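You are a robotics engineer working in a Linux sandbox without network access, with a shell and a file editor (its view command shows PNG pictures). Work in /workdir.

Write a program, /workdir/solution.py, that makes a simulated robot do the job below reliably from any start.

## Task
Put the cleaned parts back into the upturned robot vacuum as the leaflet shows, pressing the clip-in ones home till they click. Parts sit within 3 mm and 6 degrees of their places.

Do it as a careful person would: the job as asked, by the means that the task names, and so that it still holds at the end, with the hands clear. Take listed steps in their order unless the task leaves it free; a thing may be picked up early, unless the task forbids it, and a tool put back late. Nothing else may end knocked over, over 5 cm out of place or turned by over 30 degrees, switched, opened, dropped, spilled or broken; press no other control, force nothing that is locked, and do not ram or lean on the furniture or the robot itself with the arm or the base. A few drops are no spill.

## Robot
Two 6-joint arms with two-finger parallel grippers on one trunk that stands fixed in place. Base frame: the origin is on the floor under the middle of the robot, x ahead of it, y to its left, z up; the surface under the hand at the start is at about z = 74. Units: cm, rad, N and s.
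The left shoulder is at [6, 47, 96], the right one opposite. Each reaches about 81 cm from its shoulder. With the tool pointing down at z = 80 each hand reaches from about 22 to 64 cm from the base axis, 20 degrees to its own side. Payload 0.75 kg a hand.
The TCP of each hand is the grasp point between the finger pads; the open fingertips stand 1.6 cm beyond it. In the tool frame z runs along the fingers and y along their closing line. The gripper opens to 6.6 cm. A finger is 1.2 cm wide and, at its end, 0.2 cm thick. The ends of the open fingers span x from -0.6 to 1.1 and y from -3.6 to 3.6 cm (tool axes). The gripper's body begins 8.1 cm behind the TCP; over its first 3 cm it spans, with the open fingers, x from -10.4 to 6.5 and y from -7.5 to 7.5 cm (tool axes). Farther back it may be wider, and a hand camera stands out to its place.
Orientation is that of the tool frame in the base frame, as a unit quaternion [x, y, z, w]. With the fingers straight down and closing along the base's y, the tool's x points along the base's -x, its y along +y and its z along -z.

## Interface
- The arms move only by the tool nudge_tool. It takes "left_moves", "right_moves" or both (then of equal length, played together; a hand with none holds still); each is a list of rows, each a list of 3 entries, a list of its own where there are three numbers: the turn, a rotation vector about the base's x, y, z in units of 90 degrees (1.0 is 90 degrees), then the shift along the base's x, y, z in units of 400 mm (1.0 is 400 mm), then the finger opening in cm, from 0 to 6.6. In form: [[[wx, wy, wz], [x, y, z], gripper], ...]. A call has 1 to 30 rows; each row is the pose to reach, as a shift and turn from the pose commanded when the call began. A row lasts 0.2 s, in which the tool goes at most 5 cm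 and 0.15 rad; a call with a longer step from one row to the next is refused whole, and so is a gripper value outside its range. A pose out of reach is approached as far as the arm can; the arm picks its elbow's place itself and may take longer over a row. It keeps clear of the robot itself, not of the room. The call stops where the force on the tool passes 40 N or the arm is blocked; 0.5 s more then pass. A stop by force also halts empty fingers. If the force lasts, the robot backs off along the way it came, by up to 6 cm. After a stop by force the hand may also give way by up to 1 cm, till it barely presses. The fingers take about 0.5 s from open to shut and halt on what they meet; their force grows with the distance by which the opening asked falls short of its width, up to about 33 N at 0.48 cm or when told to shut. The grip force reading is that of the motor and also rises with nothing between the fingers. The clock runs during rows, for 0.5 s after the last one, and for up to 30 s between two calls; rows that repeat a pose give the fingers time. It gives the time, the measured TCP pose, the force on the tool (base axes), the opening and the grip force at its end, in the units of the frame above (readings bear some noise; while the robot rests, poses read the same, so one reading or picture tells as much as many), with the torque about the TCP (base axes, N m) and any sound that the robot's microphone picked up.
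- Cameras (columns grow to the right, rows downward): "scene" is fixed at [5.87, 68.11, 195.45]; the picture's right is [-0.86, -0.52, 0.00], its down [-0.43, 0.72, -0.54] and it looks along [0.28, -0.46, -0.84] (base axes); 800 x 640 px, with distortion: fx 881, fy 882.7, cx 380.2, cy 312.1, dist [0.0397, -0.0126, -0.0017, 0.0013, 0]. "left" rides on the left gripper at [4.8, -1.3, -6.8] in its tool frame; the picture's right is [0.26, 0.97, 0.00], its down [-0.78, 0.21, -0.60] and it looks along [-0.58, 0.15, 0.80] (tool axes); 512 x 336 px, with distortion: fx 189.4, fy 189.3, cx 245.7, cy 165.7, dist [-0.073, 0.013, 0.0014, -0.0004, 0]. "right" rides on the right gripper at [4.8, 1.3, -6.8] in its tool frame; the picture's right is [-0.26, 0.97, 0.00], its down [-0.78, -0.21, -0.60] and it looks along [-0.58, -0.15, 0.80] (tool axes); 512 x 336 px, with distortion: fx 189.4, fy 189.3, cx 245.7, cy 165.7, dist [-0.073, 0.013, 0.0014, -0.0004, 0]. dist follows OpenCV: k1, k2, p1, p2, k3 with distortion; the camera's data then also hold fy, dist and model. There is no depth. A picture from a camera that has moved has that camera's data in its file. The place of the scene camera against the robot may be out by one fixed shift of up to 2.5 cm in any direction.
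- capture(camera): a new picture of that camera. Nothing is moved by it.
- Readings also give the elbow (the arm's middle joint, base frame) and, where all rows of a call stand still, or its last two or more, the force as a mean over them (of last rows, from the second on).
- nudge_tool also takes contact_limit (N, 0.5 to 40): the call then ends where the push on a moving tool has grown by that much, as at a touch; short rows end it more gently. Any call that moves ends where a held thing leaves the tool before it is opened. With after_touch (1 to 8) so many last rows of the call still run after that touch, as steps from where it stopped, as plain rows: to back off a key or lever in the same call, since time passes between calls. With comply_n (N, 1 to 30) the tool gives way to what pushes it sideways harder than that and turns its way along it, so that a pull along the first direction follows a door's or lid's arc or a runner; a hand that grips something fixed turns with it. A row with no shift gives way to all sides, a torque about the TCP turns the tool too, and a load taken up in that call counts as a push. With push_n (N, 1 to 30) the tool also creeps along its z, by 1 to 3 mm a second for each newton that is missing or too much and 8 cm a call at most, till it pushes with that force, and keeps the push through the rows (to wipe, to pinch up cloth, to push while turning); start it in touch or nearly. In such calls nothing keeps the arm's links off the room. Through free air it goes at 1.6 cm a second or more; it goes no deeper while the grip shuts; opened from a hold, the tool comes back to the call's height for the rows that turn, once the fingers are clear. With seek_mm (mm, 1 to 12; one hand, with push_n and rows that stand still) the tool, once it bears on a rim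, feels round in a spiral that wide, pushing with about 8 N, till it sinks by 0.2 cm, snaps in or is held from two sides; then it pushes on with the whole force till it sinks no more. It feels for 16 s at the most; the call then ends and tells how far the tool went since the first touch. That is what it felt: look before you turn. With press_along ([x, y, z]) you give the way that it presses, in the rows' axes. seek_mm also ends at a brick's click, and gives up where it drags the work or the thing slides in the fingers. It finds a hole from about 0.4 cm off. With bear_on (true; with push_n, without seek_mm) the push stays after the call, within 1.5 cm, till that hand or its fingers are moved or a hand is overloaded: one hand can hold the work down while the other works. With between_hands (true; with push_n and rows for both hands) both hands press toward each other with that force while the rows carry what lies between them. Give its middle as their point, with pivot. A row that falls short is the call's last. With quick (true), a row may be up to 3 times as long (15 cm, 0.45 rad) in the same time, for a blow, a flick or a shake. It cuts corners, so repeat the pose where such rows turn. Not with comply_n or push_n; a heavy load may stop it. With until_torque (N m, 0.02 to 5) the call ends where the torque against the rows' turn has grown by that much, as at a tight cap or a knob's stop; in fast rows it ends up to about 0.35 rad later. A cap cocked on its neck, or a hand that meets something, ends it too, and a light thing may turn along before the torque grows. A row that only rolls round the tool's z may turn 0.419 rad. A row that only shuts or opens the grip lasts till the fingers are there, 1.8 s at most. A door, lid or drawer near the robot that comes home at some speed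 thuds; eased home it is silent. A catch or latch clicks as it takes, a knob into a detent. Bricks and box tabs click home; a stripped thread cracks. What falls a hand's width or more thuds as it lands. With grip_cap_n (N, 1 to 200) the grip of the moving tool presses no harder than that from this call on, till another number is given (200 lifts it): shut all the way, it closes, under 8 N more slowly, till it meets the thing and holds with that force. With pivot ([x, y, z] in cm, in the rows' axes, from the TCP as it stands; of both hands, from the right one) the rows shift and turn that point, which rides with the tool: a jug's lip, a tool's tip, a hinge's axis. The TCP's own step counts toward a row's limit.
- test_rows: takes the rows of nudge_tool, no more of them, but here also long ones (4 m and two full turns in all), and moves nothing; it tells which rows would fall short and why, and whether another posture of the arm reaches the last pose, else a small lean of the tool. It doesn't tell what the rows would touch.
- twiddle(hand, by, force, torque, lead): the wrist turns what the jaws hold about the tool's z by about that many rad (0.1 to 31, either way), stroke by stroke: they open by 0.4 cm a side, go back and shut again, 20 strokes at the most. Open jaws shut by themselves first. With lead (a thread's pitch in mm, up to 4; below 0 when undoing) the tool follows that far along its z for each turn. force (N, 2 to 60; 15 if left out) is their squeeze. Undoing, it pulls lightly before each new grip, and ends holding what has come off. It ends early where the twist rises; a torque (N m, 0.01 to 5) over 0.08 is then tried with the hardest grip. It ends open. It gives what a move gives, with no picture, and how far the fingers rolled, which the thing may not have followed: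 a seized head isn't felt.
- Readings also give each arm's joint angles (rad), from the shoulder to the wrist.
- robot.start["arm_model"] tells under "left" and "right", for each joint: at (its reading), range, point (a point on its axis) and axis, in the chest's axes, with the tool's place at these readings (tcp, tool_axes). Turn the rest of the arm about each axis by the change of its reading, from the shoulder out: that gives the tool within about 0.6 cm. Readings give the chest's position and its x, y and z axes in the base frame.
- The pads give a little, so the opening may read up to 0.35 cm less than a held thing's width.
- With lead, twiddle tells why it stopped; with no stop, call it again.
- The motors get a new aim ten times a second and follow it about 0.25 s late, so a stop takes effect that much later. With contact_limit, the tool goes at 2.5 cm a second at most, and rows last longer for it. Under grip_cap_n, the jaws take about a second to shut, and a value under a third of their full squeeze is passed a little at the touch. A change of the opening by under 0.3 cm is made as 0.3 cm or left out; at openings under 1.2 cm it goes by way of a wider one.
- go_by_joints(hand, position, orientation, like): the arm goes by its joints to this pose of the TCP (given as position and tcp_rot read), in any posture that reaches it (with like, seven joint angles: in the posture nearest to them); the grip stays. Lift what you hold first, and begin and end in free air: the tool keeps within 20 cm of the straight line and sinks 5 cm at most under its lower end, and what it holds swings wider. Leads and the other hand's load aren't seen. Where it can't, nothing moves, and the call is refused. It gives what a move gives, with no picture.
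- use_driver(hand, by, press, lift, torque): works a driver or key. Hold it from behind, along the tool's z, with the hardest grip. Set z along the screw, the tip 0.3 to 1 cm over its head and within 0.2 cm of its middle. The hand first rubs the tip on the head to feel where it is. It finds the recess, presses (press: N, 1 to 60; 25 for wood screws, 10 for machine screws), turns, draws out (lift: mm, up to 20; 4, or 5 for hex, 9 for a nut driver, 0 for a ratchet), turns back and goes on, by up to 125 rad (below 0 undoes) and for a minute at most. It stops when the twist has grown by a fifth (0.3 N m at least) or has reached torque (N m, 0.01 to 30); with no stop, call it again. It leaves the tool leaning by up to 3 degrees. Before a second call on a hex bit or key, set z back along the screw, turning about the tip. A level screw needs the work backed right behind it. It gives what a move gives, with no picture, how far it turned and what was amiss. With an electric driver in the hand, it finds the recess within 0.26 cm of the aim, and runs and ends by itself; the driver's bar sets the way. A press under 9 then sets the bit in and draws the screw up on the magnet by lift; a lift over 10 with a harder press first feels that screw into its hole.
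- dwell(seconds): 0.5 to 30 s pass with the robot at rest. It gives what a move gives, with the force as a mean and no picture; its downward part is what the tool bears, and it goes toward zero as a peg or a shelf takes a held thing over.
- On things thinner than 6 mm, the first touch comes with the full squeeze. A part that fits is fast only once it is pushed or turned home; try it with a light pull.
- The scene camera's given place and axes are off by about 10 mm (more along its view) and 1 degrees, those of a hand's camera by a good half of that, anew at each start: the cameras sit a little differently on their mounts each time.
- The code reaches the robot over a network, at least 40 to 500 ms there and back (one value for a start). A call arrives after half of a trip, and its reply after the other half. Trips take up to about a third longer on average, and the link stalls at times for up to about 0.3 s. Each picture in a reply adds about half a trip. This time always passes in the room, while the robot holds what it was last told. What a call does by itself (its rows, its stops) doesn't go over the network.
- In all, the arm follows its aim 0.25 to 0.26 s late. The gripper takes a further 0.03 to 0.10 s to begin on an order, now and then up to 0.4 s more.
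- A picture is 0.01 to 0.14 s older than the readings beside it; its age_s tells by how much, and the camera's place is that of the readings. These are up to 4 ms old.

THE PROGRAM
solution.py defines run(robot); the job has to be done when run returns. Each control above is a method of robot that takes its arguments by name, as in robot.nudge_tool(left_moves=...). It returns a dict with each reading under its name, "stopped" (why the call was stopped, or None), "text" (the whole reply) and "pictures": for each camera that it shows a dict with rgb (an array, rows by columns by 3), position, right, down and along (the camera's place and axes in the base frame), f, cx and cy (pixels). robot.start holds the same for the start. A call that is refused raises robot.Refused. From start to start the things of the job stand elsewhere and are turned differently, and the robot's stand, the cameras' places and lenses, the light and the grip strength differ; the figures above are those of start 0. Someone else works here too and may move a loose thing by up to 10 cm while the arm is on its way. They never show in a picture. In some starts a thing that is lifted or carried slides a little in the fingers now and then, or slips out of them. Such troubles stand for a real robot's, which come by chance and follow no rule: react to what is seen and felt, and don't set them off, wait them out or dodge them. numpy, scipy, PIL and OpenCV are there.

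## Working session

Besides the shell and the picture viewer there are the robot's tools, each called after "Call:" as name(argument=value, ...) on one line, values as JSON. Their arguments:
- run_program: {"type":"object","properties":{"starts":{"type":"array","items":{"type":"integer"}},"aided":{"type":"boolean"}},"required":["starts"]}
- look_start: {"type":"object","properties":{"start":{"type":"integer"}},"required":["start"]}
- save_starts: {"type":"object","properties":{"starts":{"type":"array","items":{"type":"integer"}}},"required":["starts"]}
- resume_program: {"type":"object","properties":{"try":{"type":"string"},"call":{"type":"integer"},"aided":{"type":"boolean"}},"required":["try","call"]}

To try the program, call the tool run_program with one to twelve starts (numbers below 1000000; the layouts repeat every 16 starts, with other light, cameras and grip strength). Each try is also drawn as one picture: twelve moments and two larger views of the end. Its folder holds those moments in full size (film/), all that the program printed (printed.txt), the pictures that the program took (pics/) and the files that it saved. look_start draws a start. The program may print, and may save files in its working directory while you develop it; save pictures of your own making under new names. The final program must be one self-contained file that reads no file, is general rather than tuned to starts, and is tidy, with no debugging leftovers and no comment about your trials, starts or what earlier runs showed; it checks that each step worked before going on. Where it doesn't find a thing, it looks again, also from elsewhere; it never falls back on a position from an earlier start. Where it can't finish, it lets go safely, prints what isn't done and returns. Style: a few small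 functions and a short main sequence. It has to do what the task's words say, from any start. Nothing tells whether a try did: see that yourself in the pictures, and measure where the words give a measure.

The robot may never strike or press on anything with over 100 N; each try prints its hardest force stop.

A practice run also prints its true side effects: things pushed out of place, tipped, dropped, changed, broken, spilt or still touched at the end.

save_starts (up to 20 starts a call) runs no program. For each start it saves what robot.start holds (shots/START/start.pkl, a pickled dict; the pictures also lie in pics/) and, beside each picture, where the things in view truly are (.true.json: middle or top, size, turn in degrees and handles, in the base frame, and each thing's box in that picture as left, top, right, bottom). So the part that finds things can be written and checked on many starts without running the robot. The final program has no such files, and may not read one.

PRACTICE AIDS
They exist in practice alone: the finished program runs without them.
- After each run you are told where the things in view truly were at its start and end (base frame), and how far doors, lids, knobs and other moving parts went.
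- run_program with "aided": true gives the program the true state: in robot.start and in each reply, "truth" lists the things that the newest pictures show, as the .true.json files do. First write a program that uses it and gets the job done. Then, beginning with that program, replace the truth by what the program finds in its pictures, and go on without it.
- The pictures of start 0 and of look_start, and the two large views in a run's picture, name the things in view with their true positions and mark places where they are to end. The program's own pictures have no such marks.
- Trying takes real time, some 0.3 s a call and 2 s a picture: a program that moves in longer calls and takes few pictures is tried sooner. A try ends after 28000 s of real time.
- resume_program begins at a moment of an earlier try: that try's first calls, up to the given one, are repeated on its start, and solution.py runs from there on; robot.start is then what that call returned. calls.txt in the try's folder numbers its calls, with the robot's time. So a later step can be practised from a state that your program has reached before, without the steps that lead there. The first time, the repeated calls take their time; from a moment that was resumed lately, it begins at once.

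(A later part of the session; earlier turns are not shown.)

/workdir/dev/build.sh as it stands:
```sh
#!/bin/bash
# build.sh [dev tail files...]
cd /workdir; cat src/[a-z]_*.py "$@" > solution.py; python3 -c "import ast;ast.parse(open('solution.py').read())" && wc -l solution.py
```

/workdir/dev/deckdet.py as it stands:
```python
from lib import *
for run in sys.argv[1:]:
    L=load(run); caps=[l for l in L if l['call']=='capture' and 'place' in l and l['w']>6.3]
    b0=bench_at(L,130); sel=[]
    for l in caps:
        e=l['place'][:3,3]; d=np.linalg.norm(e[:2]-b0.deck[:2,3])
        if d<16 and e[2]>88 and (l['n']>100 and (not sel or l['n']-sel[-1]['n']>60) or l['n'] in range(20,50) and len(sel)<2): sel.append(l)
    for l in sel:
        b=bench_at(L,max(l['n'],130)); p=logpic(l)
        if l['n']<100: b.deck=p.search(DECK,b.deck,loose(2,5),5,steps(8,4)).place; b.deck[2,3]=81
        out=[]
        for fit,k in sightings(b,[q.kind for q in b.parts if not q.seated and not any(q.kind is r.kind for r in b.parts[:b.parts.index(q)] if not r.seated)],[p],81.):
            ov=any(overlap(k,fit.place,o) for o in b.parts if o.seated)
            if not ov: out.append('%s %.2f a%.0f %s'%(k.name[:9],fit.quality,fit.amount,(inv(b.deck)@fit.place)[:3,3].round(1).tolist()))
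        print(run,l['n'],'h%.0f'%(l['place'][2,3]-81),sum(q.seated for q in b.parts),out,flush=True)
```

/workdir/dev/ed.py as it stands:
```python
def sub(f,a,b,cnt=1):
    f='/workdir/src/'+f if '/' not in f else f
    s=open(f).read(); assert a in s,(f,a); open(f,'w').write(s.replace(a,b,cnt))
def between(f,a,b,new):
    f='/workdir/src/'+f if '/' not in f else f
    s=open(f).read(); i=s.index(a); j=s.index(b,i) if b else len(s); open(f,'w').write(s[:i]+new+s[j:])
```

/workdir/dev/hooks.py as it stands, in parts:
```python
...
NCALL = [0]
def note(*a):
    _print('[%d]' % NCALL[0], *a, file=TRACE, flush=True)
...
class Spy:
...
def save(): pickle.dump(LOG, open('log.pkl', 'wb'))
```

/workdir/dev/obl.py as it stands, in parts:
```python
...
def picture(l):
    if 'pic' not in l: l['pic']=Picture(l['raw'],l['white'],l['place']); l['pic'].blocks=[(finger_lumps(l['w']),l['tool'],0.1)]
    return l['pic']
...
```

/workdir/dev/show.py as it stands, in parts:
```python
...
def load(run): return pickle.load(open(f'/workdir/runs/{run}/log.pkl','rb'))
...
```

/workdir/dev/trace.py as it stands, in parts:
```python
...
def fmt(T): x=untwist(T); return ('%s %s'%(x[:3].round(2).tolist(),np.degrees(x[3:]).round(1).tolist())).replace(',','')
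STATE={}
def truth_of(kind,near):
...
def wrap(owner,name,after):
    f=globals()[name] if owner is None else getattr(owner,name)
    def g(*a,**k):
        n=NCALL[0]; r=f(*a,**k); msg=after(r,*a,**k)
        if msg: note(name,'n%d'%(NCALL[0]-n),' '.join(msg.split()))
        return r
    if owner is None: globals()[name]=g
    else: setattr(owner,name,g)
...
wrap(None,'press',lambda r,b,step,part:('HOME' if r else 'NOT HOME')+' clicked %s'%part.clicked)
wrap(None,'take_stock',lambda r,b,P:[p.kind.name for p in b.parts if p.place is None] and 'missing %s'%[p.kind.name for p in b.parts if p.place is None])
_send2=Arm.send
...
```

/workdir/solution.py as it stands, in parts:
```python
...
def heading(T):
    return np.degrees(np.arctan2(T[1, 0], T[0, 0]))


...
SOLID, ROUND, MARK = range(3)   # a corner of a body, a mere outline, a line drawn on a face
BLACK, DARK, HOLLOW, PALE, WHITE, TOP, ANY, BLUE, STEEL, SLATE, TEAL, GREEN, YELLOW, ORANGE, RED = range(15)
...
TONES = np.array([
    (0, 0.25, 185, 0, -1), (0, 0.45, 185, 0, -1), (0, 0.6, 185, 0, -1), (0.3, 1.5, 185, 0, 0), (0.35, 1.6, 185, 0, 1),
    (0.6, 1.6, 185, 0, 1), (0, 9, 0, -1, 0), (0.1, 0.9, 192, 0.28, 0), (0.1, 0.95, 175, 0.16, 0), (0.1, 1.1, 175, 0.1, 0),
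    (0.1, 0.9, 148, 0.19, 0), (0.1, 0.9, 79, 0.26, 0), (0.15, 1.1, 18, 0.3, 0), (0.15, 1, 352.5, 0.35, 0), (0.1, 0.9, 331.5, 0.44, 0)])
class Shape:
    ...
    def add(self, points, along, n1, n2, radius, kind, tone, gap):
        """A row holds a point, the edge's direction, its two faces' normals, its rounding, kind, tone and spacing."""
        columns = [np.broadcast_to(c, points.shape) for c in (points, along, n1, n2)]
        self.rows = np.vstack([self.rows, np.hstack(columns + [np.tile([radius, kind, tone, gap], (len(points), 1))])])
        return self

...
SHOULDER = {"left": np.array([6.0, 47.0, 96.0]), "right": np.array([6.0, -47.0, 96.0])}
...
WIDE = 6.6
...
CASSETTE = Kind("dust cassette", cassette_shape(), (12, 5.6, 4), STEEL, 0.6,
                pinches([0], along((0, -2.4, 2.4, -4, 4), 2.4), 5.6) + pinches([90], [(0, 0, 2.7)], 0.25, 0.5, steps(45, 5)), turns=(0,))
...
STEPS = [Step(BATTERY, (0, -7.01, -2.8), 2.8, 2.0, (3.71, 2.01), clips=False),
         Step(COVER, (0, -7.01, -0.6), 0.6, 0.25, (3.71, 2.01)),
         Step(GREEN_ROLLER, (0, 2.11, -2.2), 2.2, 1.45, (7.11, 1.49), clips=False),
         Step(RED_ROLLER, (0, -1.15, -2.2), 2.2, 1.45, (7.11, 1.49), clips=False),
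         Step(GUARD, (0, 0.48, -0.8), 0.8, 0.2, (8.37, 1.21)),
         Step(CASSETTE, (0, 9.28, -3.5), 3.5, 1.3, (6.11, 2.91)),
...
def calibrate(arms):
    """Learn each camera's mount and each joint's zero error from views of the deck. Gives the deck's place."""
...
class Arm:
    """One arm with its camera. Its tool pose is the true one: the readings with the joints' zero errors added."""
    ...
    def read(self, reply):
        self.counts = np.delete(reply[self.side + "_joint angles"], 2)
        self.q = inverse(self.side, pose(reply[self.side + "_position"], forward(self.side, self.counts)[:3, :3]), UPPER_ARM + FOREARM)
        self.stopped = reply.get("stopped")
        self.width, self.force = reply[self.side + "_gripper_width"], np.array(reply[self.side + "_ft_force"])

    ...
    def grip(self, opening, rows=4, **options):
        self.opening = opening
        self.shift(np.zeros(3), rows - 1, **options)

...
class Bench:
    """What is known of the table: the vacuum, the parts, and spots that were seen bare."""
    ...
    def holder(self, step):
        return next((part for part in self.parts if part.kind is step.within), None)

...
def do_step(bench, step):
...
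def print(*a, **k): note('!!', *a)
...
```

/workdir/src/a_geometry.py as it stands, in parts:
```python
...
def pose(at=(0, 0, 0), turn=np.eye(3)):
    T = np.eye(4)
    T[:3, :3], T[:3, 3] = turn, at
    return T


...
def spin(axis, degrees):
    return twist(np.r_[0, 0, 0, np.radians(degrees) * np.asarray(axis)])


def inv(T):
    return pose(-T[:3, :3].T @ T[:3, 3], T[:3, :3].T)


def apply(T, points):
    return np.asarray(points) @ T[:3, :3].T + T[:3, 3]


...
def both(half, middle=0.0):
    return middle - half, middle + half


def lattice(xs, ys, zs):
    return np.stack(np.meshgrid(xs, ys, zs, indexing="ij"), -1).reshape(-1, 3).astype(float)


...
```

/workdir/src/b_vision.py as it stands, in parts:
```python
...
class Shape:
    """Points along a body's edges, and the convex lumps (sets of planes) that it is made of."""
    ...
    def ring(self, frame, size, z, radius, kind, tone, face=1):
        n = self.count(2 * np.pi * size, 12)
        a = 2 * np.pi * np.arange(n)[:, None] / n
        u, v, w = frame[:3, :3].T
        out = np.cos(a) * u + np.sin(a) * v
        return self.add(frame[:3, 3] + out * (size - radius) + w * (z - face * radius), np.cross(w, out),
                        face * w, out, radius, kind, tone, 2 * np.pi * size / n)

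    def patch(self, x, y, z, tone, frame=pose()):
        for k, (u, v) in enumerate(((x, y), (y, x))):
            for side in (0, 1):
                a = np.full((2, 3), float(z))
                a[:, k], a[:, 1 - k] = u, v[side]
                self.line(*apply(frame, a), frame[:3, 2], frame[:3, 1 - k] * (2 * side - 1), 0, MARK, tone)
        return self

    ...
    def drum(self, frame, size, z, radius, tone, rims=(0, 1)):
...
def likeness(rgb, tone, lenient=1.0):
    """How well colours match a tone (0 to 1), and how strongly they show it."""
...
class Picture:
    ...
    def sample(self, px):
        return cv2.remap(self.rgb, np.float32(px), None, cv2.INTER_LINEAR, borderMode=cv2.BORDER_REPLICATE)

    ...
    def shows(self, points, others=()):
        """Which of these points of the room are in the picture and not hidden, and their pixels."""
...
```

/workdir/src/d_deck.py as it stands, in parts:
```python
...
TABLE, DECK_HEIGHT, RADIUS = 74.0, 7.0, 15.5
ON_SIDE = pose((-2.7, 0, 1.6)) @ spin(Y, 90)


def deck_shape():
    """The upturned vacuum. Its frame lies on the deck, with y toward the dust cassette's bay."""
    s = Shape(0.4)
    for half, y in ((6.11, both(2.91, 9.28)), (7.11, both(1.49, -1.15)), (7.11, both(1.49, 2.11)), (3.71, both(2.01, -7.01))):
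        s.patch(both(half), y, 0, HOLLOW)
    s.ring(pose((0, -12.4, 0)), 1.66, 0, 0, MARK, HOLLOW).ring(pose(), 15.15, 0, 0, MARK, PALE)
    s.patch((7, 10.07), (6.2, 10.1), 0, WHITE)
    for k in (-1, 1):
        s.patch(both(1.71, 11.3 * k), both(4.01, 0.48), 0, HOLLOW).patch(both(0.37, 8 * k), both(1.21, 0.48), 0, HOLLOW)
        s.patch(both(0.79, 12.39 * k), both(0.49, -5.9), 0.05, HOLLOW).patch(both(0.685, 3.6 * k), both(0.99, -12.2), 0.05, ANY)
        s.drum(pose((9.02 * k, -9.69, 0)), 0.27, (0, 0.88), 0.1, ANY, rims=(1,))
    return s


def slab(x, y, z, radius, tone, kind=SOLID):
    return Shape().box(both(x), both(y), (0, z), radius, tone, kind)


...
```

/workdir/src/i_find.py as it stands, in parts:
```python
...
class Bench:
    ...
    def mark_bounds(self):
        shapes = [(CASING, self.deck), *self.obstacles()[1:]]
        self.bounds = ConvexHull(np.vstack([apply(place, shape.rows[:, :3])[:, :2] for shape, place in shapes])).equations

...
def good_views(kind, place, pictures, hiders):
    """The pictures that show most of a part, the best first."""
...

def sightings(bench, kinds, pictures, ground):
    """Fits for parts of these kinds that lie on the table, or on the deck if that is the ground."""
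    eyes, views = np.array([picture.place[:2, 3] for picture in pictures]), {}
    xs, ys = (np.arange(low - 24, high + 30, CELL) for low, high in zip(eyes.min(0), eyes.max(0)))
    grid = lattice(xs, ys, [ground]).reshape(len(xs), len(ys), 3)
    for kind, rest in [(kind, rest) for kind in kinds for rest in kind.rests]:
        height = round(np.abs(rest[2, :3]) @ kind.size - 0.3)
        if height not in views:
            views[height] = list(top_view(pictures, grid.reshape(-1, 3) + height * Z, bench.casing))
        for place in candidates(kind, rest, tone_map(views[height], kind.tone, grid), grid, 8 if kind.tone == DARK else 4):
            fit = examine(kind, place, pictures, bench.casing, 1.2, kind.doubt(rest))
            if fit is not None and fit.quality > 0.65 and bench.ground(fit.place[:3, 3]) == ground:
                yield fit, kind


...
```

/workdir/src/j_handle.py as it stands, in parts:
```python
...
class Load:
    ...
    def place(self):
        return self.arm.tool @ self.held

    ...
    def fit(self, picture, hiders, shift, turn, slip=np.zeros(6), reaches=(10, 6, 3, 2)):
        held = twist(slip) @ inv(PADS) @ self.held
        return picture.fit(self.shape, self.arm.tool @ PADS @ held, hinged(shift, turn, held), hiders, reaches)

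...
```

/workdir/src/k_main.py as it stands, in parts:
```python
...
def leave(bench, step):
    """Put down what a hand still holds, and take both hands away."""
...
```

```bash
cd /workdir/dev; sed -i "s/ and l\['w'\]>6.3\]/ and (l['w']>6.3 or l['n']<50)]/; s/if d<16 and e\[2\]>88/if d<22 and e[2]>94/; s/len(sel)<2/len(sel)<3/" deckdet.py; python3 deckdet.py 015_start{0,2,9}
```

```text
015_start0 21 h16 0 ['battery c 0.92 a44 [-2.9, 0.3, -0.1]', 'foam filt 0.72 a30 [-4.5, -0.2, -0.0]', 'wheel uni 0.68 a87 [-2.5, -8.3, 4.3]']
015_start0 23 h21 0 ['battery c 0.86 a70 [-1.9, 7.8, 2.3]', 'battery c 0.87 a76 [-2.8, 0.8, 1.4]', 'foam filt 0.70 a52 [-3.5, 8.2, 1.4]', 'swivel ca 0.69 a38 [-0.7, -10.8, -1.0]', 'swivel ca 0.66 a14 [-10.7, -2.6, -0.8]']
015_start0 25 h21 0 ['battery c 0.95 a49 [-3.0, -0.7, 1.5]', 'battery c 0.72 a37 [1.2, -0.7, 1.3]', 'foam filt 0.65 a33 [-4.8, 0.2, -0.4]', 'foam filt 0.79 a25 [-10.1, 1.4, -0.5]', 'foam filt 0.78 a25 [-10.1, 1.4, -0.5]', 'foam filt 0.78 a18 [3.2, -0.5, 0.1]']
015_start0 938 h18 10 []
015_start2 20 h21 0 ['battery c 1.10 a51 [-2.9, -0.6, 2.0]', 'dust cass 0.67 a131 [-6.1, -1.0, -0.8]', 'foam filt 0.85 a21 [3.1, 8.7, -0.5]', 'foam filt 0.75 a32 [-10.4, 1.4, -0.8]', 'foam filt 0.68 a60 [-1.9, -5.5, 4.3]', 'foam filt 0.85 a53 [-4.5, -0.9, 3.2]', 'wheel uni 0.70 a78 [0.1, -7.3, 0.2]']
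015_start2 22 h16 0 ['battery c 0.90 a52 [-3.0, 1.4, -0.2]', 'battery c 0.90 a66 [3.1, 1.5, -0.4]', 'battery c 0.81 a48 [0.5, -7.8, 0.6]', 'foam filt 0.65 a46 [-1.4, -8.0, 0.3]', 'foam filt 0.83 a41 [4.2, 1.2, -0.0]', 'wheel uni 0.73 a54 [0.2, -7.0, 2.1]']
015_start2 24 h21 0 ['battery c 0.66 a54 [1.2, 0.8, 1.5]', 'wheel uni 0.76 a67 [1.0, -0.1, -0.7]', 'wheel uni 0.77 a68 [-2.2, -12.8, 3.8]']
015_start2 870 h16 10 ['wheel uni 0.72 a110 [6.7, -6.6, 0.1]']
015_start9 21 h15 0 ['battery c 0.95 a49 [-2.5, -1.2, -0.0]', 'battery c 0.95 a52 [1.9, -1.5, 0.1]', 'foam filt 0.77 a34 [0.7, -9.2, -0.1]', 'foam filt 0.71 a30 [-4.0, -1.5, -0.1]', 'foam filt 0.80 a32 [3.3, -1.1, -0.0]', 'foam filt 0.72 a22 [-9.9, -0.5, -0.4]', 'wheel uni 0.72 a83 [0.3, -8.4, 3.1]']
015_start9 23 h22 0 ['foam filt 0.76 a62 [-4.7, -0.3, 3.0]']
015_start9 26 h20 0 ['battery c 0.90 a48 [-2.9, -0.6, 0.4]', 'foam filt 0.73 a26 [-10.1, 1.1, -0.6]', 'foam filt 0.75 a42 [-4.5, -0.8, 0.6]', 'wheel uni 0.84 a57 [-3.3, -3.4, 3.0]']
015_start9 941 h19 10 []
```

```bash
cd /workdir/dev; python3 - <<'E'
from ed import *
between('d_deck.py','def deck_shape','\n\ndef slab','''BAYS = [(both(6.11), both(2.91, 9.28)), (both(7.11), both(1.49, -1.15)), (both(7.11), both(1.49, 2.11)), (both(3.71), both(2.01, -7.01)),
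        *((both(1.71, x), both(4.01, 0.48)) for x in (-11.3, 11.3)), *((both(0.37, x), both(1.21, 0.48)) for x in (-8, 8))]


def deck_shape():
    """The upturned vacuum. Its frame lies on the deck, with y toward the dust cassette's bay."""
    s = Shape(0.4)
    for x, y in BAYS:
        s.patch(x, y, 0, HOLLOW)
    s.ring(pose((0, -12.4, 0)), 1.66, 0, 0, MARK, HOLLOW).ring(pose(), 15.15, 0, 0, MARK, PALE)
    s.patch((7, 10.07), (6.2, 10.1), 0, WHITE)
    for k in (-1, 1):
        s.patch(both(0.79, 12.39 * k), both(0.49, -5.9), 0.05, HOLLOW).patch(both(0.685, 3.6 * k), both(0.99, -12.2), 0.05, ANY)
        s.drum(pose((9.02 * k, -9.69, 0)), 0.27, (0, 0.88), 0.1, ANY, rims=(1,))
    return s
''')
sub('d_deck.py','@ spin(Y, 90)\n\n\nBAYS','@ spin(Y, 90)\nBAYS')
sub('i_find.py','''def sightings(''','''def stands_out(bench, kind, place, picture):
    """Whether a fit on the deck rests there and covers some of the plain deck, so that it isn't just a dark bay."""
    points = apply(place, lattice(*[np.linspace(-0.4, 0.4, 5)] * 2, (0.2, 0.8)) * kind.size)
    eye, local = (apply(inv(bench.deck), p) for p in (picture.place[:3, 3], points))
    behind = eye + (local - eye) * eye[2] / (eye[2] - local[:, 2:])
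    plain = np.all([(np.abs(behind[:, :2] - np.mean(bay, 1)) > np.ptp(bay, axis=1) / 2 + 0.3).any(1) for bay in BAYS], axis=0)
    seen, px = picture.shows(points[plain])
    covered = likeness(picture.sample(px[None])[0], TONES[DARK], 1.3)[0][seen] if seen.any() else np.zeros(1)
    return kind.tone != DARK or (local[:, 2].min() < 2.2 and plain.mean() > 0.3 and covered.mean() > 0.6)


def sightings(''')
sub('i_find.py','''                yield fit, kind
''','''                if ground == TABLE or stands_out(bench, kind, fit.place, good_views(kind, place, pictures, bench.casing)[0]):
                    yield fit, kind
''')
E
python3 deckdet.py 015_start{0,2,9,5}
```

```text
015_start0 21 h16 0 []
015_start0 23 h21 0 []
015_start0 25 h21 0 []
015_start0 938 h18 10 []
015_start2 20 h21 0 ['dust cass 0.67 a131 [-6.1, -1.0, -0.8]']
015_start2 22 h16 0 []
015_start2 24 h21 0 ['wheel uni 0.77 a68 [-2.2, -12.8, 3.8]']
015_start2 870 h16 10 ['wheel uni 0.72 a110 [6.7, -6.6, 0.1]']
015_start9 21 h15 0 ['foam filt 0.77 a34 [0.7, -9.2, -0.1]']
015_start9 23 h22 0 []
015_start9 26 h20 0 []
015_start9 941 h19 10 []
015_start5 21 h16 0 []
015_start5 23 h22 0 []
015_start5 25 h21 0 []
015_start5 863 h17 10 ['wheel uni 0.71 a110 [-8.4, -6.4, -0.0]']
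```

```bash
cd /workdir/dev; cat > exp6.py <<'E'


# ======== dev run with injected slips
import os, resource
START=int(os.getcwd().split('start')[-1]); INJECT=START in INJECTED; RNG=np.random.default_rng(START); PLAN={}
_send3=Arm.send
def send3(self,poses,**o):
    if self.least_width is not None and PLAN.get('at') is not None:
        PLAN['at']-=1
        if PLAN['at']<0:
            PLAN['at']=None; poses=list(poses); k=int(RNG.integers(1,len(poses)+1)); _send3(self,poses[:k],**o)
            w,self.least_width=self.least_width,None; note('INJECT at',apply(inv(STATE['b'].deck),STATE['b'].load.place[:3,3]))
            self.grip(min(WIDE,self.width+2.5),3); self.least_width=w; self.grip(0,6)
    return _send3(self,poses,**o)
Arm.send=send3
wrap(None,'locate',lambda r,b,part:None if part.on_table and not PLAN.get('was') else '%s at %s %s'%(part.kind.name,fmt(inv(b.deck)@part.place),truth_of(part.kind,part.place[:3,3]).split(' vac')[0]))
class Abort(Exception): pass
_survey=survey
def survey(bench):
    if bench.surveys and INJECT:
        p=STATE['p']; note('GIVE UP',p.kind.name,truth_of(p.kind,p.last_seen if p.last_seen is not None else np.zeros(3))); p.last_seen=None; raise Abort()
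    _survey(bench)
def run(robot):
    robot=Spy(robot); bench=Bench([Arm(robot,s) for s in SHOULDER]); failed=[]; STATE['b']=bench
    try:
        bench.deck=bench.home=calibrate(bench.arms.values()); note('deck',bench.deck[:3,3],heading(bench.deck))
        survey(bench); bench.mark_bounds()
        for step in STEPS:
            if step.within and not bench.holder(step).seated or NCALL[0]>1900: continue
            STATE['p']=next(p for p in bench.parts if p.kind is step.kind and not p.seated)
            if INJECT: PLAN['at']=int(RNG.choice([1,1,2]))
            try: do_step(bench,step)
            except (Trouble,Abort) as t:
                note('STEP FAILED',t); failed.append(step.kind.name)
                if not INJECT: break
                if step.kind is not CASSETTE: bench.parts.remove(STATE['p'])
        leave(bench,step)
    except Exception: note(traceback.format_exc()); failed.append('CRASH')
    finally: save(); note('END cpu',time.process_time(),'MB',resource.getrusage(0).ru_maxrss//1024); _print(failed)
E
echo "INJECTED=(3,7)" > inj.py; sed -i "s/^wrap(None,'take_stock'/wrap(None,'take_stock'/" trace.py; cd ..; dev/build.sh dev/hooks.py dev/trace.py dev/inj.py dev/exp6.py; python3 -m pyflakes solution.py 2>/dev/null | head; cd dev; /usr/bin/time -v python3 det2.py 015_start9 2>&1 | grep -i "start9\|false\|Maximum res\|Elapsed"
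```

```text
1845 solution.py
```

```bash
cd /workdir/dev; echo "import resource; print(resource.getrusage(0).ru_maxrss//1024,'MB',time.process_time())" >> det2.py; python3 det2.py 015_start9 015_start12; cat > names.py <<'E'
import ast,builtins,sys
src=open(sys.argv[1]).read(); t=ast.parse(src)
defs=set(dir(builtins)); used={}
for n in ast.walk(t):
    if isinstance(n,(ast.FunctionDef,ast.ClassDef)): defs.add(n.name)
    elif isinstance(n,ast.Name):
        if isinstance(n.ctx,ast.Store): defs.add(n.id)
        else: used.setdefault(n.id,n.lineno)
    elif isinstance(n,ast.arg): defs.add(n.arg)
    elif isinstance(n,ast.alias): defs.add((n.asname or n.name).split('.')[0])
    elif isinstance(n,ast.ExceptHandler) and n.name: defs.add(n.name)
attrs={n.attr for n in ast.walk(t) if isinstance(n,ast.Attribute) and isinstance(n.ctx,ast.Load)}
print('undefined',{k:v for k,v in used.items() if k not in defs})
top=[n.name for n in ast.walk(t) if isinstance(n,(ast.FunctionDef,ast.ClassDef))]+[x.id for n in t.body if isinstance(n,ast.Assign) for tt in n.targets for x in ast.walk(tt) if isinstance(x,ast.Name)]
print('unused',[k for k in top if k not in used and k not in attrs and not k.startswith('__')])
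print('unread attrs',{n.attr for n in ast.walk(t) if isinstance(n,ast.Attribute) and isinstance(n.ctx,ast.Store)}-attrs)
E
cat ../src/[a-z]_*.py > /tmp/plain.py; python3 names.py /tmp/plain.py; python3 names.py ../solution.py | head -1; grep -n "\.gripped\|\.bare" ../src/*.py trace.py
```

```text
015_start9 low {'pleated': 0.83, 'foam fi': 0.89} missing ['swivel caster', 'wheel unit'] 
   false ['foam filt 0.69 [46. 37.]', 'USED dust cass 1.12 [ 51. -54.]']
015_start12 low {'pleated': 0.82, 'swivel ': 0.83, 'cassett': 0.82} missing [] 
   false ['battery c 0.66 [51. 12.]']
353 MB 14.277219295
undefined {}
unused ['run']
unread attrs set()
undefined {}
```

```bash
cd /workdir; ls; ls src dev runs; wc -l src/*.py solution.py; cat dev/inj.py; cat dev/exp6.py; cat dev/build.sh
```

```text
dev
pics
runs
shots
solution.py
src
start0
dev:
an1.py
an2.py
att.py
ba.py
base0.py
build.sh
calib_logs.py
cas.py
crops.py
deckdet.py
depth.py
det.py
det2.py
e1.py
ed.py
exp1.py
exp2.py
exp3.py
exp4.py
exp5.py
exp6.py
feas.py
fing.pkl
fitarm.py
fitfing.py
fitfing2.py
fitfing3.py
fitparts.py
fitvac.py
frames.pkl
hooks.py
hts.py
inj.py
lab.py
layouts.py
lib.py
names.py
obl.py
pr.sh
q.py
resid.py
show.py
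slides.py
sm.sh
st1.py
st2.py
st3.py
stand2.pkl
sv1.py
sv2.py
sv3.py
sv4.py
sv5.py
sv6.py
t1.py
t2.py
t_slip.py
tones.py
trace.py
v0.py
vac.pkl

runs:
002_start1
003_start0
004_start8
005_start1
005_start6
006_start0
007_start1
008_start1
009_start1
010_start1
010_start3
011_start1
012_start1
012_start3
013_start1
013_start3
014_start0
014_start1
014_start3
014_start8
015_start0
015_start1
015_start12
015_start15
015_start2
015_start4
015_start5
015_start6
015_start8
015_start9

src:
a_geometry.py
b_vision.py
c_robot_model.py
d_deck.py
f_calibrate.py
g_plan.py
h_arm.py
i_find.py
j_handle.py
k_main.py
    98 src/a_geometry.py
   284 src/b_vision.py
    89 src/c_robot_model.py
   185 src/d_deck.py
   103 src/f_calibrate.py
    97 src/g_plan.py
   216 src/h_arm.py
   255 src/i_find.py
   226 src/j_handle.py
   160 src/k_main.py
  1845 solution.py
  3558 total
INJECTED=(3,7)


# ======== dev run with injected slips
import os, resource
START=int(os.getcwd().split('start')[-1]); INJECT=START in INJECTED; RNG=np.random.default_rng(START); PLAN={}
_send3=Arm.send
def send3(self,poses,**o):
    if self.least_width is not None and PLAN.get('at') is not None:
        PLAN['at']-=1
        if PLAN['at']<0:
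            PLAN['at']=None; poses=list(poses); k=int(RNG.integers(1,len(poses)+1)); _send3(self,poses[:k],**o)
            w,self.least_width=self.least_width,None; note('INJECT at',apply(inv(STATE['b'].deck),STATE['b'].load.place[:3,3]))
            self.grip(min(WIDE,self.width+2.5),3); self.least_width=w; self.grip(0,6)
    return _send3(self,poses,**o)
Arm.send=send3
wrap(None,'locate',lambda r,b,part:None if part.on_table and not PLAN.get('was') else '%s at %s %s'%(part.kind.name,fmt(inv(b.deck)@part.place),truth_of(part.kind,part.place[:3,3]).split(' vac')[0]))
class Abort(Exception): pass
_survey=survey
def survey(bench):
    if bench.surveys and INJECT:
        p=STATE['p']; note('GIVE UP',p.kind.name,truth_of(p.kind,p.last_seen if p.last_seen is not None else np.zeros(3))); p.last_seen=None; raise Abort()
    _survey(bench)
def run(robot):
    robot=Spy(robot); bench=Bench([Arm(robot,s) for s in SHOULDER]); failed=[]; STATE['b']=bench
    try:
        bench.deck=bench.home=calibrate(bench.arms.values()); note('deck',bench.deck[:3,3],heading(bench.deck))
        survey(bench); bench.mark_bounds()
        for step in STEPS:
            if step.within and not bench.holder(step).seated or NCALL[0]>1900: continue
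            STATE['p']=next(p for p in bench.parts if p.kind is step.kind and not p.seated)
            if INJECT: PLAN['at']=int(RNG.choice([1,1,2]))
            try: do_step(bench,step)
            except (Trouble,Abort) as t:
                note('STEP FAILED',t); failed.append(step.kind.name)
                if not INJECT: break
                if step.kind is not CASSETTE: bench.parts.remove(STATE['p'])
        leave(bench,step)
    except Exception: note(traceback.format_exc()); failed.append('CRASH')
    finally: save(); note('END cpu',time.process_time(),'MB',resource.getrusage(0).ru_maxrss//1024); _print(failed)
#!/bin/bash
# build.sh [dev tail files...]
cd /workdir; cat src/[a-z]_*.py "$@" > solution.py; python3 -c "import ast;ast.parse(open('solution.py').read())" && wc -l solution.py
```

```bash
cd /workdir; cat src/k_main.py
```

```text
# ---------------------------------------------------------------- the job

def resting_spots(bench, part):
    """Places where a part can be put down to be taken another way or by the other hand; none out by the leaflet."""
    kind, room = part.kind, np.hypot(*part.kind.size[:2]) / 2 + 1
    spots = lattice(np.arange(20, bench.deck[0, 3] + 13, 3.9), steps(78, 3.9), [TABLE])
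    spots = spots[(bench.inset(spots) > room - 2) & (STAND.room(spots + 7 * Z) > room) & (bench.room(spots + 0.9 * Z, part) > room + 0.5)]
    places = [pose(spot) @ spin(Z, turn) @ rest for spot in spots[::1 + len(spots) // 70] for turn in range(0, 360, 30) for rest in kind.rests]
    if kind is WHEEL:
        places += [bench.deck @ pose((x, -6.4, 0)) @ spin(Z, turn) for x in (-8.3, 8.3) for turn in (90, 270)]
    return places


def goals_of(bench, step, seat=None):
    return [raised((bench.seat(step) if seat is None else seat) @ spin(Z, turn), step.release) for turn in step.kind.turns]


def choose_route(bench, step, part, shunned):
    """The hand and grasp for the next move, where it takes the part, and its turn if that is into the bay."""
    goals = goals_of(bench, step)
    route = plan_route(step.kind, part.place, goals, resting_spots(bench, part), bench.obstacles(part), shunned)
    if route:
        side, grasp, place = route[0]
        return side, grasp, place, next((turn for turn, goal in zip(step.kind.turns, goals) if goal is place), None)


def choose_drag(bench, step, part):
    """The shift over the table that best brings a part within reach and clear of its neighbours."""
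    shifts = np.array([far * spin(Z, turn)[:3, 0] for far in (4, 7, 10, 13) for turn in range(0, 360, 20)])
    body = apply(part.place, lattice(*[np.linspace(-0.5, 0.5, 5)] * 2, (0, 1)) * part.kind.size) * [1, 1, 0] + (TABLE + 0.9) * Z
    room = bench.room(body + shifts[:, None, None] * np.linspace(0, 1, 6)[:, None, None], part).min(-1)
    cost = reach_costs(part.kind, [pose(shift) @ part.place for shift in shifts])
    cost = (cost + reach_costs(part.kind, goals_of(bench, step)).min(0).clip(max=8)).min(1)
    cost += 0.15 * np.linalg.norm(shifts, axis=1) + (3 - room[:, -1]).clip(0) + 20 * (min(room[0, 0], 0.8) - room.min(1)).clip(0)
    cost[bench.inset(part.top + shifts) < 1] = np.inf
    if not part.on_table or not np.isfinite(cost.min()):
        raise Trouble(f"no way was found to bring the {part.kind.name} to its place")
    return shifts[cost.argmin()]


def far_off(bench):
    """Whether the cassette's bay lies at the very end of the arms' reach."""
    seat = next(bench.seat(step) for step in STEPS if step.kind is CASSETTE)
    return max(reach_costs(step.kind, goals_of(bench, step, seat @ step.seat)).min() for step in STEPS if step.within) > 1.7


def lies_in_bay(bench, step, part):
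    """Look how a part lies that was let go at its bay: level in it, on its rim or with one side down."""
    kind, side = step.kind, next(arm.side for arm in bench.arms.values() if not arm.parked)
    picture, = photograph(bench, side, [apply(bench.seat(step), step.rim * Z)], 17) or [bench.use(side).look()]
    find_deck_again(bench, picture, step)
    seat = bench.seat(step, part.place)
    starts = [seat, raised(seat, step.rim / 2), raised(seat, step.rim), part.place]
    for way, share in [(way, share) for way in (X, -X, Y, -Y) for share in (0.5, 1)]:
        half = np.abs(way) @ kind.corners[-1]
        tilt = min(np.degrees(np.arctan(share * step.rim / half / 2)), 25)
        starts.append(seat @ pose(0.4 * way + (step.rim - half * np.sin(np.radians(tilt))) * Z) @ spin(np.cross(way, Z), tilt))
    hiders = [(step.walls, seat, 0.0)] + bench.hiders(picture, part)
    fits = [picture.fit(kind.shape, start, loose(0.25, 2.5), hiders, (8, 5, 3, 2)) for start in starts]
    fit = max(fits, key=lambda fit: fit.quality * min(1, fit.amount / 25) + 0.06 * (fit is fits[0]))
    part.place = fit.place
    if fit.quality < 0.5 * kind.usual:
        part.lose()
        return False
    return (apply(inv(seat) @ fit.place, kind.corners) - kind.corners)[:, 2].max() < 0.6


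def free_hands(bench, step):
    """Put back what is still held after trouble. What has slipped out over its bay may lie in it."""
    load = bench.load
    if load and load.arm.least_width is not None:
        put_down(bench, load.origin)
    elif load:
        part, bench.load = load.part, None
        part.place, part.at_bay = load.place, np.linalg.norm((load.place - bench.seat(step))[:2, 3]) < 2
        if not part.at_bay:
            part.lose()


def take_up(bench, step, part, shunned):
    """Get the part into a hand. Gives the move that it was taken for, or None if it is to be looked at again."""
    for _ in range(3):
        move = choose_route(bench, step, part, shunned)
        if move is None:
            return drag(bench, part, choose_drag(bench, step, part))
        shunned.append(move[:2])
        if pick(bench, move[0], part, move[1]):
            return move
        shunned.pop()
        if part.place is None:
            return None


def bring(bench, step, part, shunned):
    """Move the part once: into its bay, or to where it can be taken better."""
    locate(bench, part)
    move = take_up(bench, step, part, shunned)
    if move is not None and move[3] is None:
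        put_down(bench, move[2])
        shunned.pop()
    elif move is not None:
        clicks = bench.clicks
        insert(bench, step, move[3])
        part.at_bay, part.clicked = True, bench.clicks > clicks


def send_home(bench, step, part):
    part.at_bay = False
    for _ in range(2):
        if press(bench, step, part):
            return
        if not lies_in_bay(bench, step, part):
            raise Trouble(f"the {part.kind.name} lies askew")
    print(f"the {part.kind.name} lies in its place, but was not felt to go home")


def do_step(bench, step):
    part = next(part for part in bench.parts if part.kind is step.kind and not part.seated)
    shunned, troubles = [], 0
    if step.kind is CASSETTE and far_off(bench):
        pull_vacuum(bench, step)
    for _ in range(20):
        try:
            free_hands(bench, step)
            if part.at_bay:
                send_home(bench, step, part)
                part.seated = True
                return
            bring(bench, step, part, shunned)
        except Trouble as trouble:
            print(trouble)
            troubles += 1
            if troubles > 5:
                break
    raise Trouble(f"the {step.kind.name} could not be brought to its place")


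def leave(bench, step):
    """Put down what a hand still holds, and take both hands away."""
    for action in (lambda: free_hands(bench, step), lambda: bench.load and let_go(bench), *(arm.park for arm in bench.arms.values())):
        try:
            action()
        except Trouble as trouble:
            print(trouble)


def run(robot):
    bench, left = Bench([Arm(robot, side) for side in SHOULDER]), list(STEPS)
    try:
        bench.deck = bench.home = calibrate(bench.arms.values())
        survey(bench)
        bench.mark_bounds()
        while left:
            do_step(bench, left[0])
            left.pop(0)
    except Trouble as trouble:
        print(f"Stopped: {trouble}. Not done: {', '.join(step.kind.name for step in left)}.")
    leave(bench, (left or STEPS)[0])
```

```bash
cd /workdir; cat src/j_handle.py
```

```text
# ---------------------------------------------------------------- handling a part

PADS = pose((0.3, 0, 1.2))      # where the fingers pinch, in the tool's frame


class Load:
    """A part in a hand: its pose in the tool's frame."""

    def __init__(self, arm, part, grasp):
        self.arm, self.part, self.grasp, self.origin = arm, part, grasp, part.place
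        off = untwist(inv(arm.tool) @ part.place @ grasp.tool)
        self.held = twist(off * [1, 0, 1, 1, 1, 1]) @ inv(grasp.tool)
        self.shape = part.kind.shape
        if part.kind is FOAM:
            self.shape = slab(*np.where(np.abs(self.held[1, :2]) > 0.7, arm.width + 0.05, FOAM.size[:2]) / 2, FOAM.size[2], 0.08, DARK)
        self.quality, arm.least_width = 0.0, 0.5 * grasp.width - 0.07
        part.lose()

    @property
    def place(self):
        return self.arm.tool @ self.held

    @property
    def points(self):
        return apply(self.held, lattice(*[(-0.5, 0.5)] * 2, (0, 1)) * self.part.kind.size)

    def tool_for(self, place):
        return place @ inv(self.held)

    def fit(self, picture, hiders, shift, turn, slip=np.zeros(6), reaches=(10, 6, 3, 2)):
        held = twist(slip) @ inv(PADS) @ self.held
        return picture.fit(self.shape, self.arm.tool @ PADS @ held, hinged(shift, turn, held), hiders, reaches)

    def check(self, picture, hiders=(), margin=0.05):
        """Refit the part in the hand. Once seen, it is taken as slid or tipped only if that fits much better, and about as well."""
        usual, first = self.part.kind.usual, not self.quality
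        best = still = self.fit(picture, hiders, *(((0.2, 0.08, 0.2), (2.5, 2.5, 3)) if first else (0.015, 0.15)))

        def merit(fit):
            return fit.quality if fit is still else fit.quality - margin * usual - max(self.quality - fit.quality, 0)

        for sag, tip in [(z, a) for z in (0, 0.6) for a in (0, -0.15, 0.15, -0.35, 0.35)]:
            slips = [self.fit(picture, hiders, (0.25, 0.03, 0.25), (1, 5, 0.5), np.r_[x, 0, sag, 0, tip, 0]) for x in (0, -0.6, 0.6)]
            best = max([best, *slips], key=merit)
            if best.quality > 0.8 * usual:
                break
        if best.quality > 0.45 * usual and (first or best is not still):
            self.held, self.quality = inv(self.arm.tool) @ best.place, self.quality or min(best.quality, 0.9 * usual)
        return best


def find_again(bench, picture, part):
    """Refit a part in a close picture. False if it isn't about where it was."""
    kind, hiders = part.kind, bench.casing + bench.hiders(picture, part)
    info = resting(part.place) if part.on_table else loose(0.3, 3)
    fit = picture.search(kind.shape, part.place, info, 0.9, range(-90, 90, 10) if kind is CASTER else (-5, 0, 5), hiders, 6)
    if fit.quality > 0.55 * kind.usual:
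        part.place = fit.place
    return fit.quality > 0.55 * kind.usual


def find_deck_again(bench, picture, step):
    """Refit the vacuum, which may slide on the table, and the cassette if the step is about that."""
    held = [(bench.load.shape, bench.load.place, 0.1)] if bench.load else []
    hiders = held + [(shape, T, 0.25 * (shape is not WHEEL.shape)) for shape, T, _ in bench.hiders(picture)]
    level = pose((*bench.deck[:2, 3], TABLE + DECK_HEIGHT)) @ spin(Z, heading(bench.deck))
    fit = picture.fit(DECK, level, loose((0.2, 0.2, 0.1), (0.3, 0.3, 0.5)), hiders, (8, 5, 3, 2))
    if fit.quality < 0.6:
        other = picture.search(DECK, level, lying(level), 3, steps(9, 3), hiders)
        fit = other if other.quality > fit.quality + 0.08 else fit
    if fit.quality > 0.45 and fit.amount > 30:
        for part in bench.parts:
            if part.seated:
                part.place = fit.place @ inv(bench.deck) @ part.place
        bench.deck = fit.place
    if step.within:
        holder = bench.holder(step)
        info = loose((0.05, 0.05, 0.05), (0.2, 0.2, 0.4))
        holder.place = picture.fit(holder.kind.shape, holder.place, info, bench.casing + bench.hiders(picture, holder) + held, (4, 3, 2)).place
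    return fit


def pick(bench, side, part, grasp):
    """Take a part into the hand. False if it no longer lies as the grasp was planned for."""
    arm, planned = bench.use(side), part.place
    arm.opening = WIDE
    arm.travel(raised(planned @ grasp.tool, 3.5 + part.kind.size[2] / 2))
    if not find_again(bench, arm.look(), part):
        part.lose()
        return False
    if apart(planned, part.place)[0] > 1.2 or apart(planned, part.place)[1] > 8:
        return False
    goal, arm.opening = part.place @ grasp.tool, grasp.opening
    tips = finger_points(grasp.opening)[:8]
    over = apply(part.place, part.kind.corners)[:, 2].max() - apply(goal, tips)[:, 2].min()
    arm.approach(raised(goal, np.clip(over, 0, 2.5) + 0.3), tips, 0.22)
    if arm.lower(goal) > 0.3:
        raise Trouble(f"the fingers met something above the {part.kind.name}")
    arm.grip(0, 7, grip_cap_n=12 if part.kind is FOAM else 200)
    bench.load = Load(arm, part, grasp)
    arm.slide(raised(arm.tool, 3))
    picture = arm.look()
    bench.load.check(picture, bench.hiders(picture))
    return True


def let_go(bench):
    """Open the fingers and lift them off. The part stays where it is."""
    load, arm, bench.load = bench.load, bench.load.arm, None
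    load.part.place, arm.least_width = load.place, None
    arm.grip(load.grasp.release, 4)
    arm.slide(raised(arm.tool, 2), 1.0)
    arm.opening = WIDE
    arm.slide(raised(arm.tool, 2.5))


def put_down(bench, place):
    load, arm = bench.load, bench.load.arm
    arm.travel(raised(load.tool_for(place), 3), load.points)
    load.check(arm.look())
    arm.approach(raised(load.tool_for(place), 0.5), load.points, 0.3)
    if arm.lower(raised(load.tool_for(place), -0.2), load.held[:3, 3]) > 1.2 and place is not load.origin:
        raise Trouble(f"something is in the way of the {load.part.kind.name}")
    let_go(bench)
    load.part.place = place


def insert(bench, step, turn):
    """Lower the part into its bay and let go. If it lands on the rim, lift it, look and aim anew."""
    load, arm, underside = bench.load, bench.load.arm, step.kind.corners[::2]

    def tool_at(height, aside=np.zeros(3)):
        return load.tool_for(pose(height * Z + aside) @ bench.seat(step) @ spin(Z, turn))

    def look(margin):
        picture = arm.look()
        load.check(picture, [(step.walls, bench.seat(step), 0.0)] + bench.hiders(picture), margin)
        find_deck_again(bench, picture, step)

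    arm.travel(tool_at(step.rim + 2.5), load.points)
    for attempt in range(10):
        look(0.05)
        aside = 0.025 * min(attempt, 4) * NOISE[attempt] * [1, 1, 0]
        arm.approach(tool_at(step.rim + 0.3, aside), apply(load.held, underside), 0.075)
        tips = apply(inv(load.held), finger_points(arm.width)[:8])[:, 2].min()
        release = max(step.release, min(step.rim + 0.1 - tips, step.rim - 0.25))
        arm.lower(tool_at(release, aside), load.held[:3, 3])
        look(0.17)
        if apply(inv(bench.seat(step)) @ load.place, underside)[:, 2].max() < max((release + step.rim) / 2 + 0.04, step.rim - 0.6):
            return let_go(bench)
        arm.shift(3.2 * Z, 3)
    raise Trouble(f"the {step.kind.name} does not go into its place")


def touch_pose(bench, point, part=None):
    """The arm and the pose with which shut fingers best press down on a point."""
    choices, obstacles = [], bench.obstacles(part)[int(HULL.room(apply(inv(bench.deck), point)) < 0):]
    tip = lattice((-0.16, 0.82), (-0.19, 0.19), [TIP])
    for side in SHOULDER:
        way = point - SHOULDER[side]
        for pitch, turn in [(pitch, turn) for pitch in np.arange(0, 56, 3) for turn in (0, 90, -90)]:
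            T = spin(Z, np.degrees(np.arctan2(way[1], way[0]))) @ spin(Y, -pitch) @ DOWN @ spin(Z, turn)
            corners = apply(T, tip)
            T = pose(point - corners[corners[:, 2] < corners[:, 2].min() + 0.1].mean(0)) @ T
            cost = strain(side, T) + (pitch / 25) ** 2 + 0.5 * bench.arms[side].parked
            if part and part.kind is CASSETTE:      # across its thin dividing wall
                cost -= 8 * abs(T[:3, 0] @ part.place[:3, 0])
            choices.append((cost + crowding(raised(T, 0.3)[None], [0], obstacles)[0], side, T))
    cost, side, T = min(choices, key=lambda choice: choice[0])
    if not np.isfinite(cost):
        raise Trouble("no fingertip reaches the place to press")
    return side, T


def touch(bench, point, part, clear, depth=0.8):
    """Bring shut fingers down on a point from so high. Gives the arm, the fingertip and how high it found the point."""
    side, goal = touch_pose(bench, point, part)
    arm, tip = bench.use(side), apply(inv(goal), point)
    arm.opening = 0
    arm.travel(raised(goal, clear))
    arm.approach(raised(goal, 0.6), [tip], 0.12)
    return arm, tip, arm.lower(raised(goal, -depth), tip) - depth


def press(bench, step, part):
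    """Feel how high a part lies at its bay, and press it home. Tells whether it is there."""
    part.place, clicks, force = bench.seat(step, part.place), bench.clicks, 0
    arm, tip, height = touch(bench, part.top, part, step.rim + 2)
    most = (34 if step.clips and not part.clicked else 14 * (height > 0.3)) * (-0.6 < height < max(0.5, step.rim - 0.8))
    while bench.clicks == clicks and force < 1.6 * most and np.linalg.norm(arm.force) < most:
        force = force + 3.5 if arm.lean(-3.5 * Z) else 0
    height = min(height, (apply(arm.tool, tip) - part.top)[2])
    if force:
        arm.lean(force * Z)
    arm.shift((3 + max(0, step.rim - part.kind.size[2])) * Z, 3)
    part.clicked |= bench.clicks > clicks
    if height < -0.6 and not force:
        part.lose()
        raise Trouble(f"the {part.kind.name} is not in its bay")
    return part.clicked if step.clips else height < 0.35


def drag(bench, part, by):
    """Draw a part over the table with a fingertip on its top."""
    arm, _, _ = touch(bench, part.top, part, 3)
    arm.shift(by, 2 * int(np.linalg.norm(by)), push_n=5, press_along=[0, 0, -1])
    arm.shift(5 * Z, 3)
    part.place = pose(by) @ part.place
    part.lose()


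def pull_vacuum(bench, step):
    """Hook a fingertip into the right wheel's bay, and draw the vacuum a little way toward that arm."""
    arm, tip, _ = touch(bench, apply(bench.deck, (11.2, -1.5, -1.5)), None, 4, 0)
    way = unit((SHOULDER[arm.side] - apply(arm.tool, tip)) * [1, 1, 0])
    find_deck_again(bench, arm.look(), step)
    before = (bench.home, bench.deck)
    for _ in range(14):
        if any(apart(place, bench.deck)[0] > 2.8 or apart(place, bench.deck)[1] > 15 for place in before):
            break
        arm.shift(0.8 * way, 2)
        find_deck_again(bench, arm.look(), step)
    arm.shift(-1.5 * way, 2)
    arm.shift(5 * Z, 3)
```

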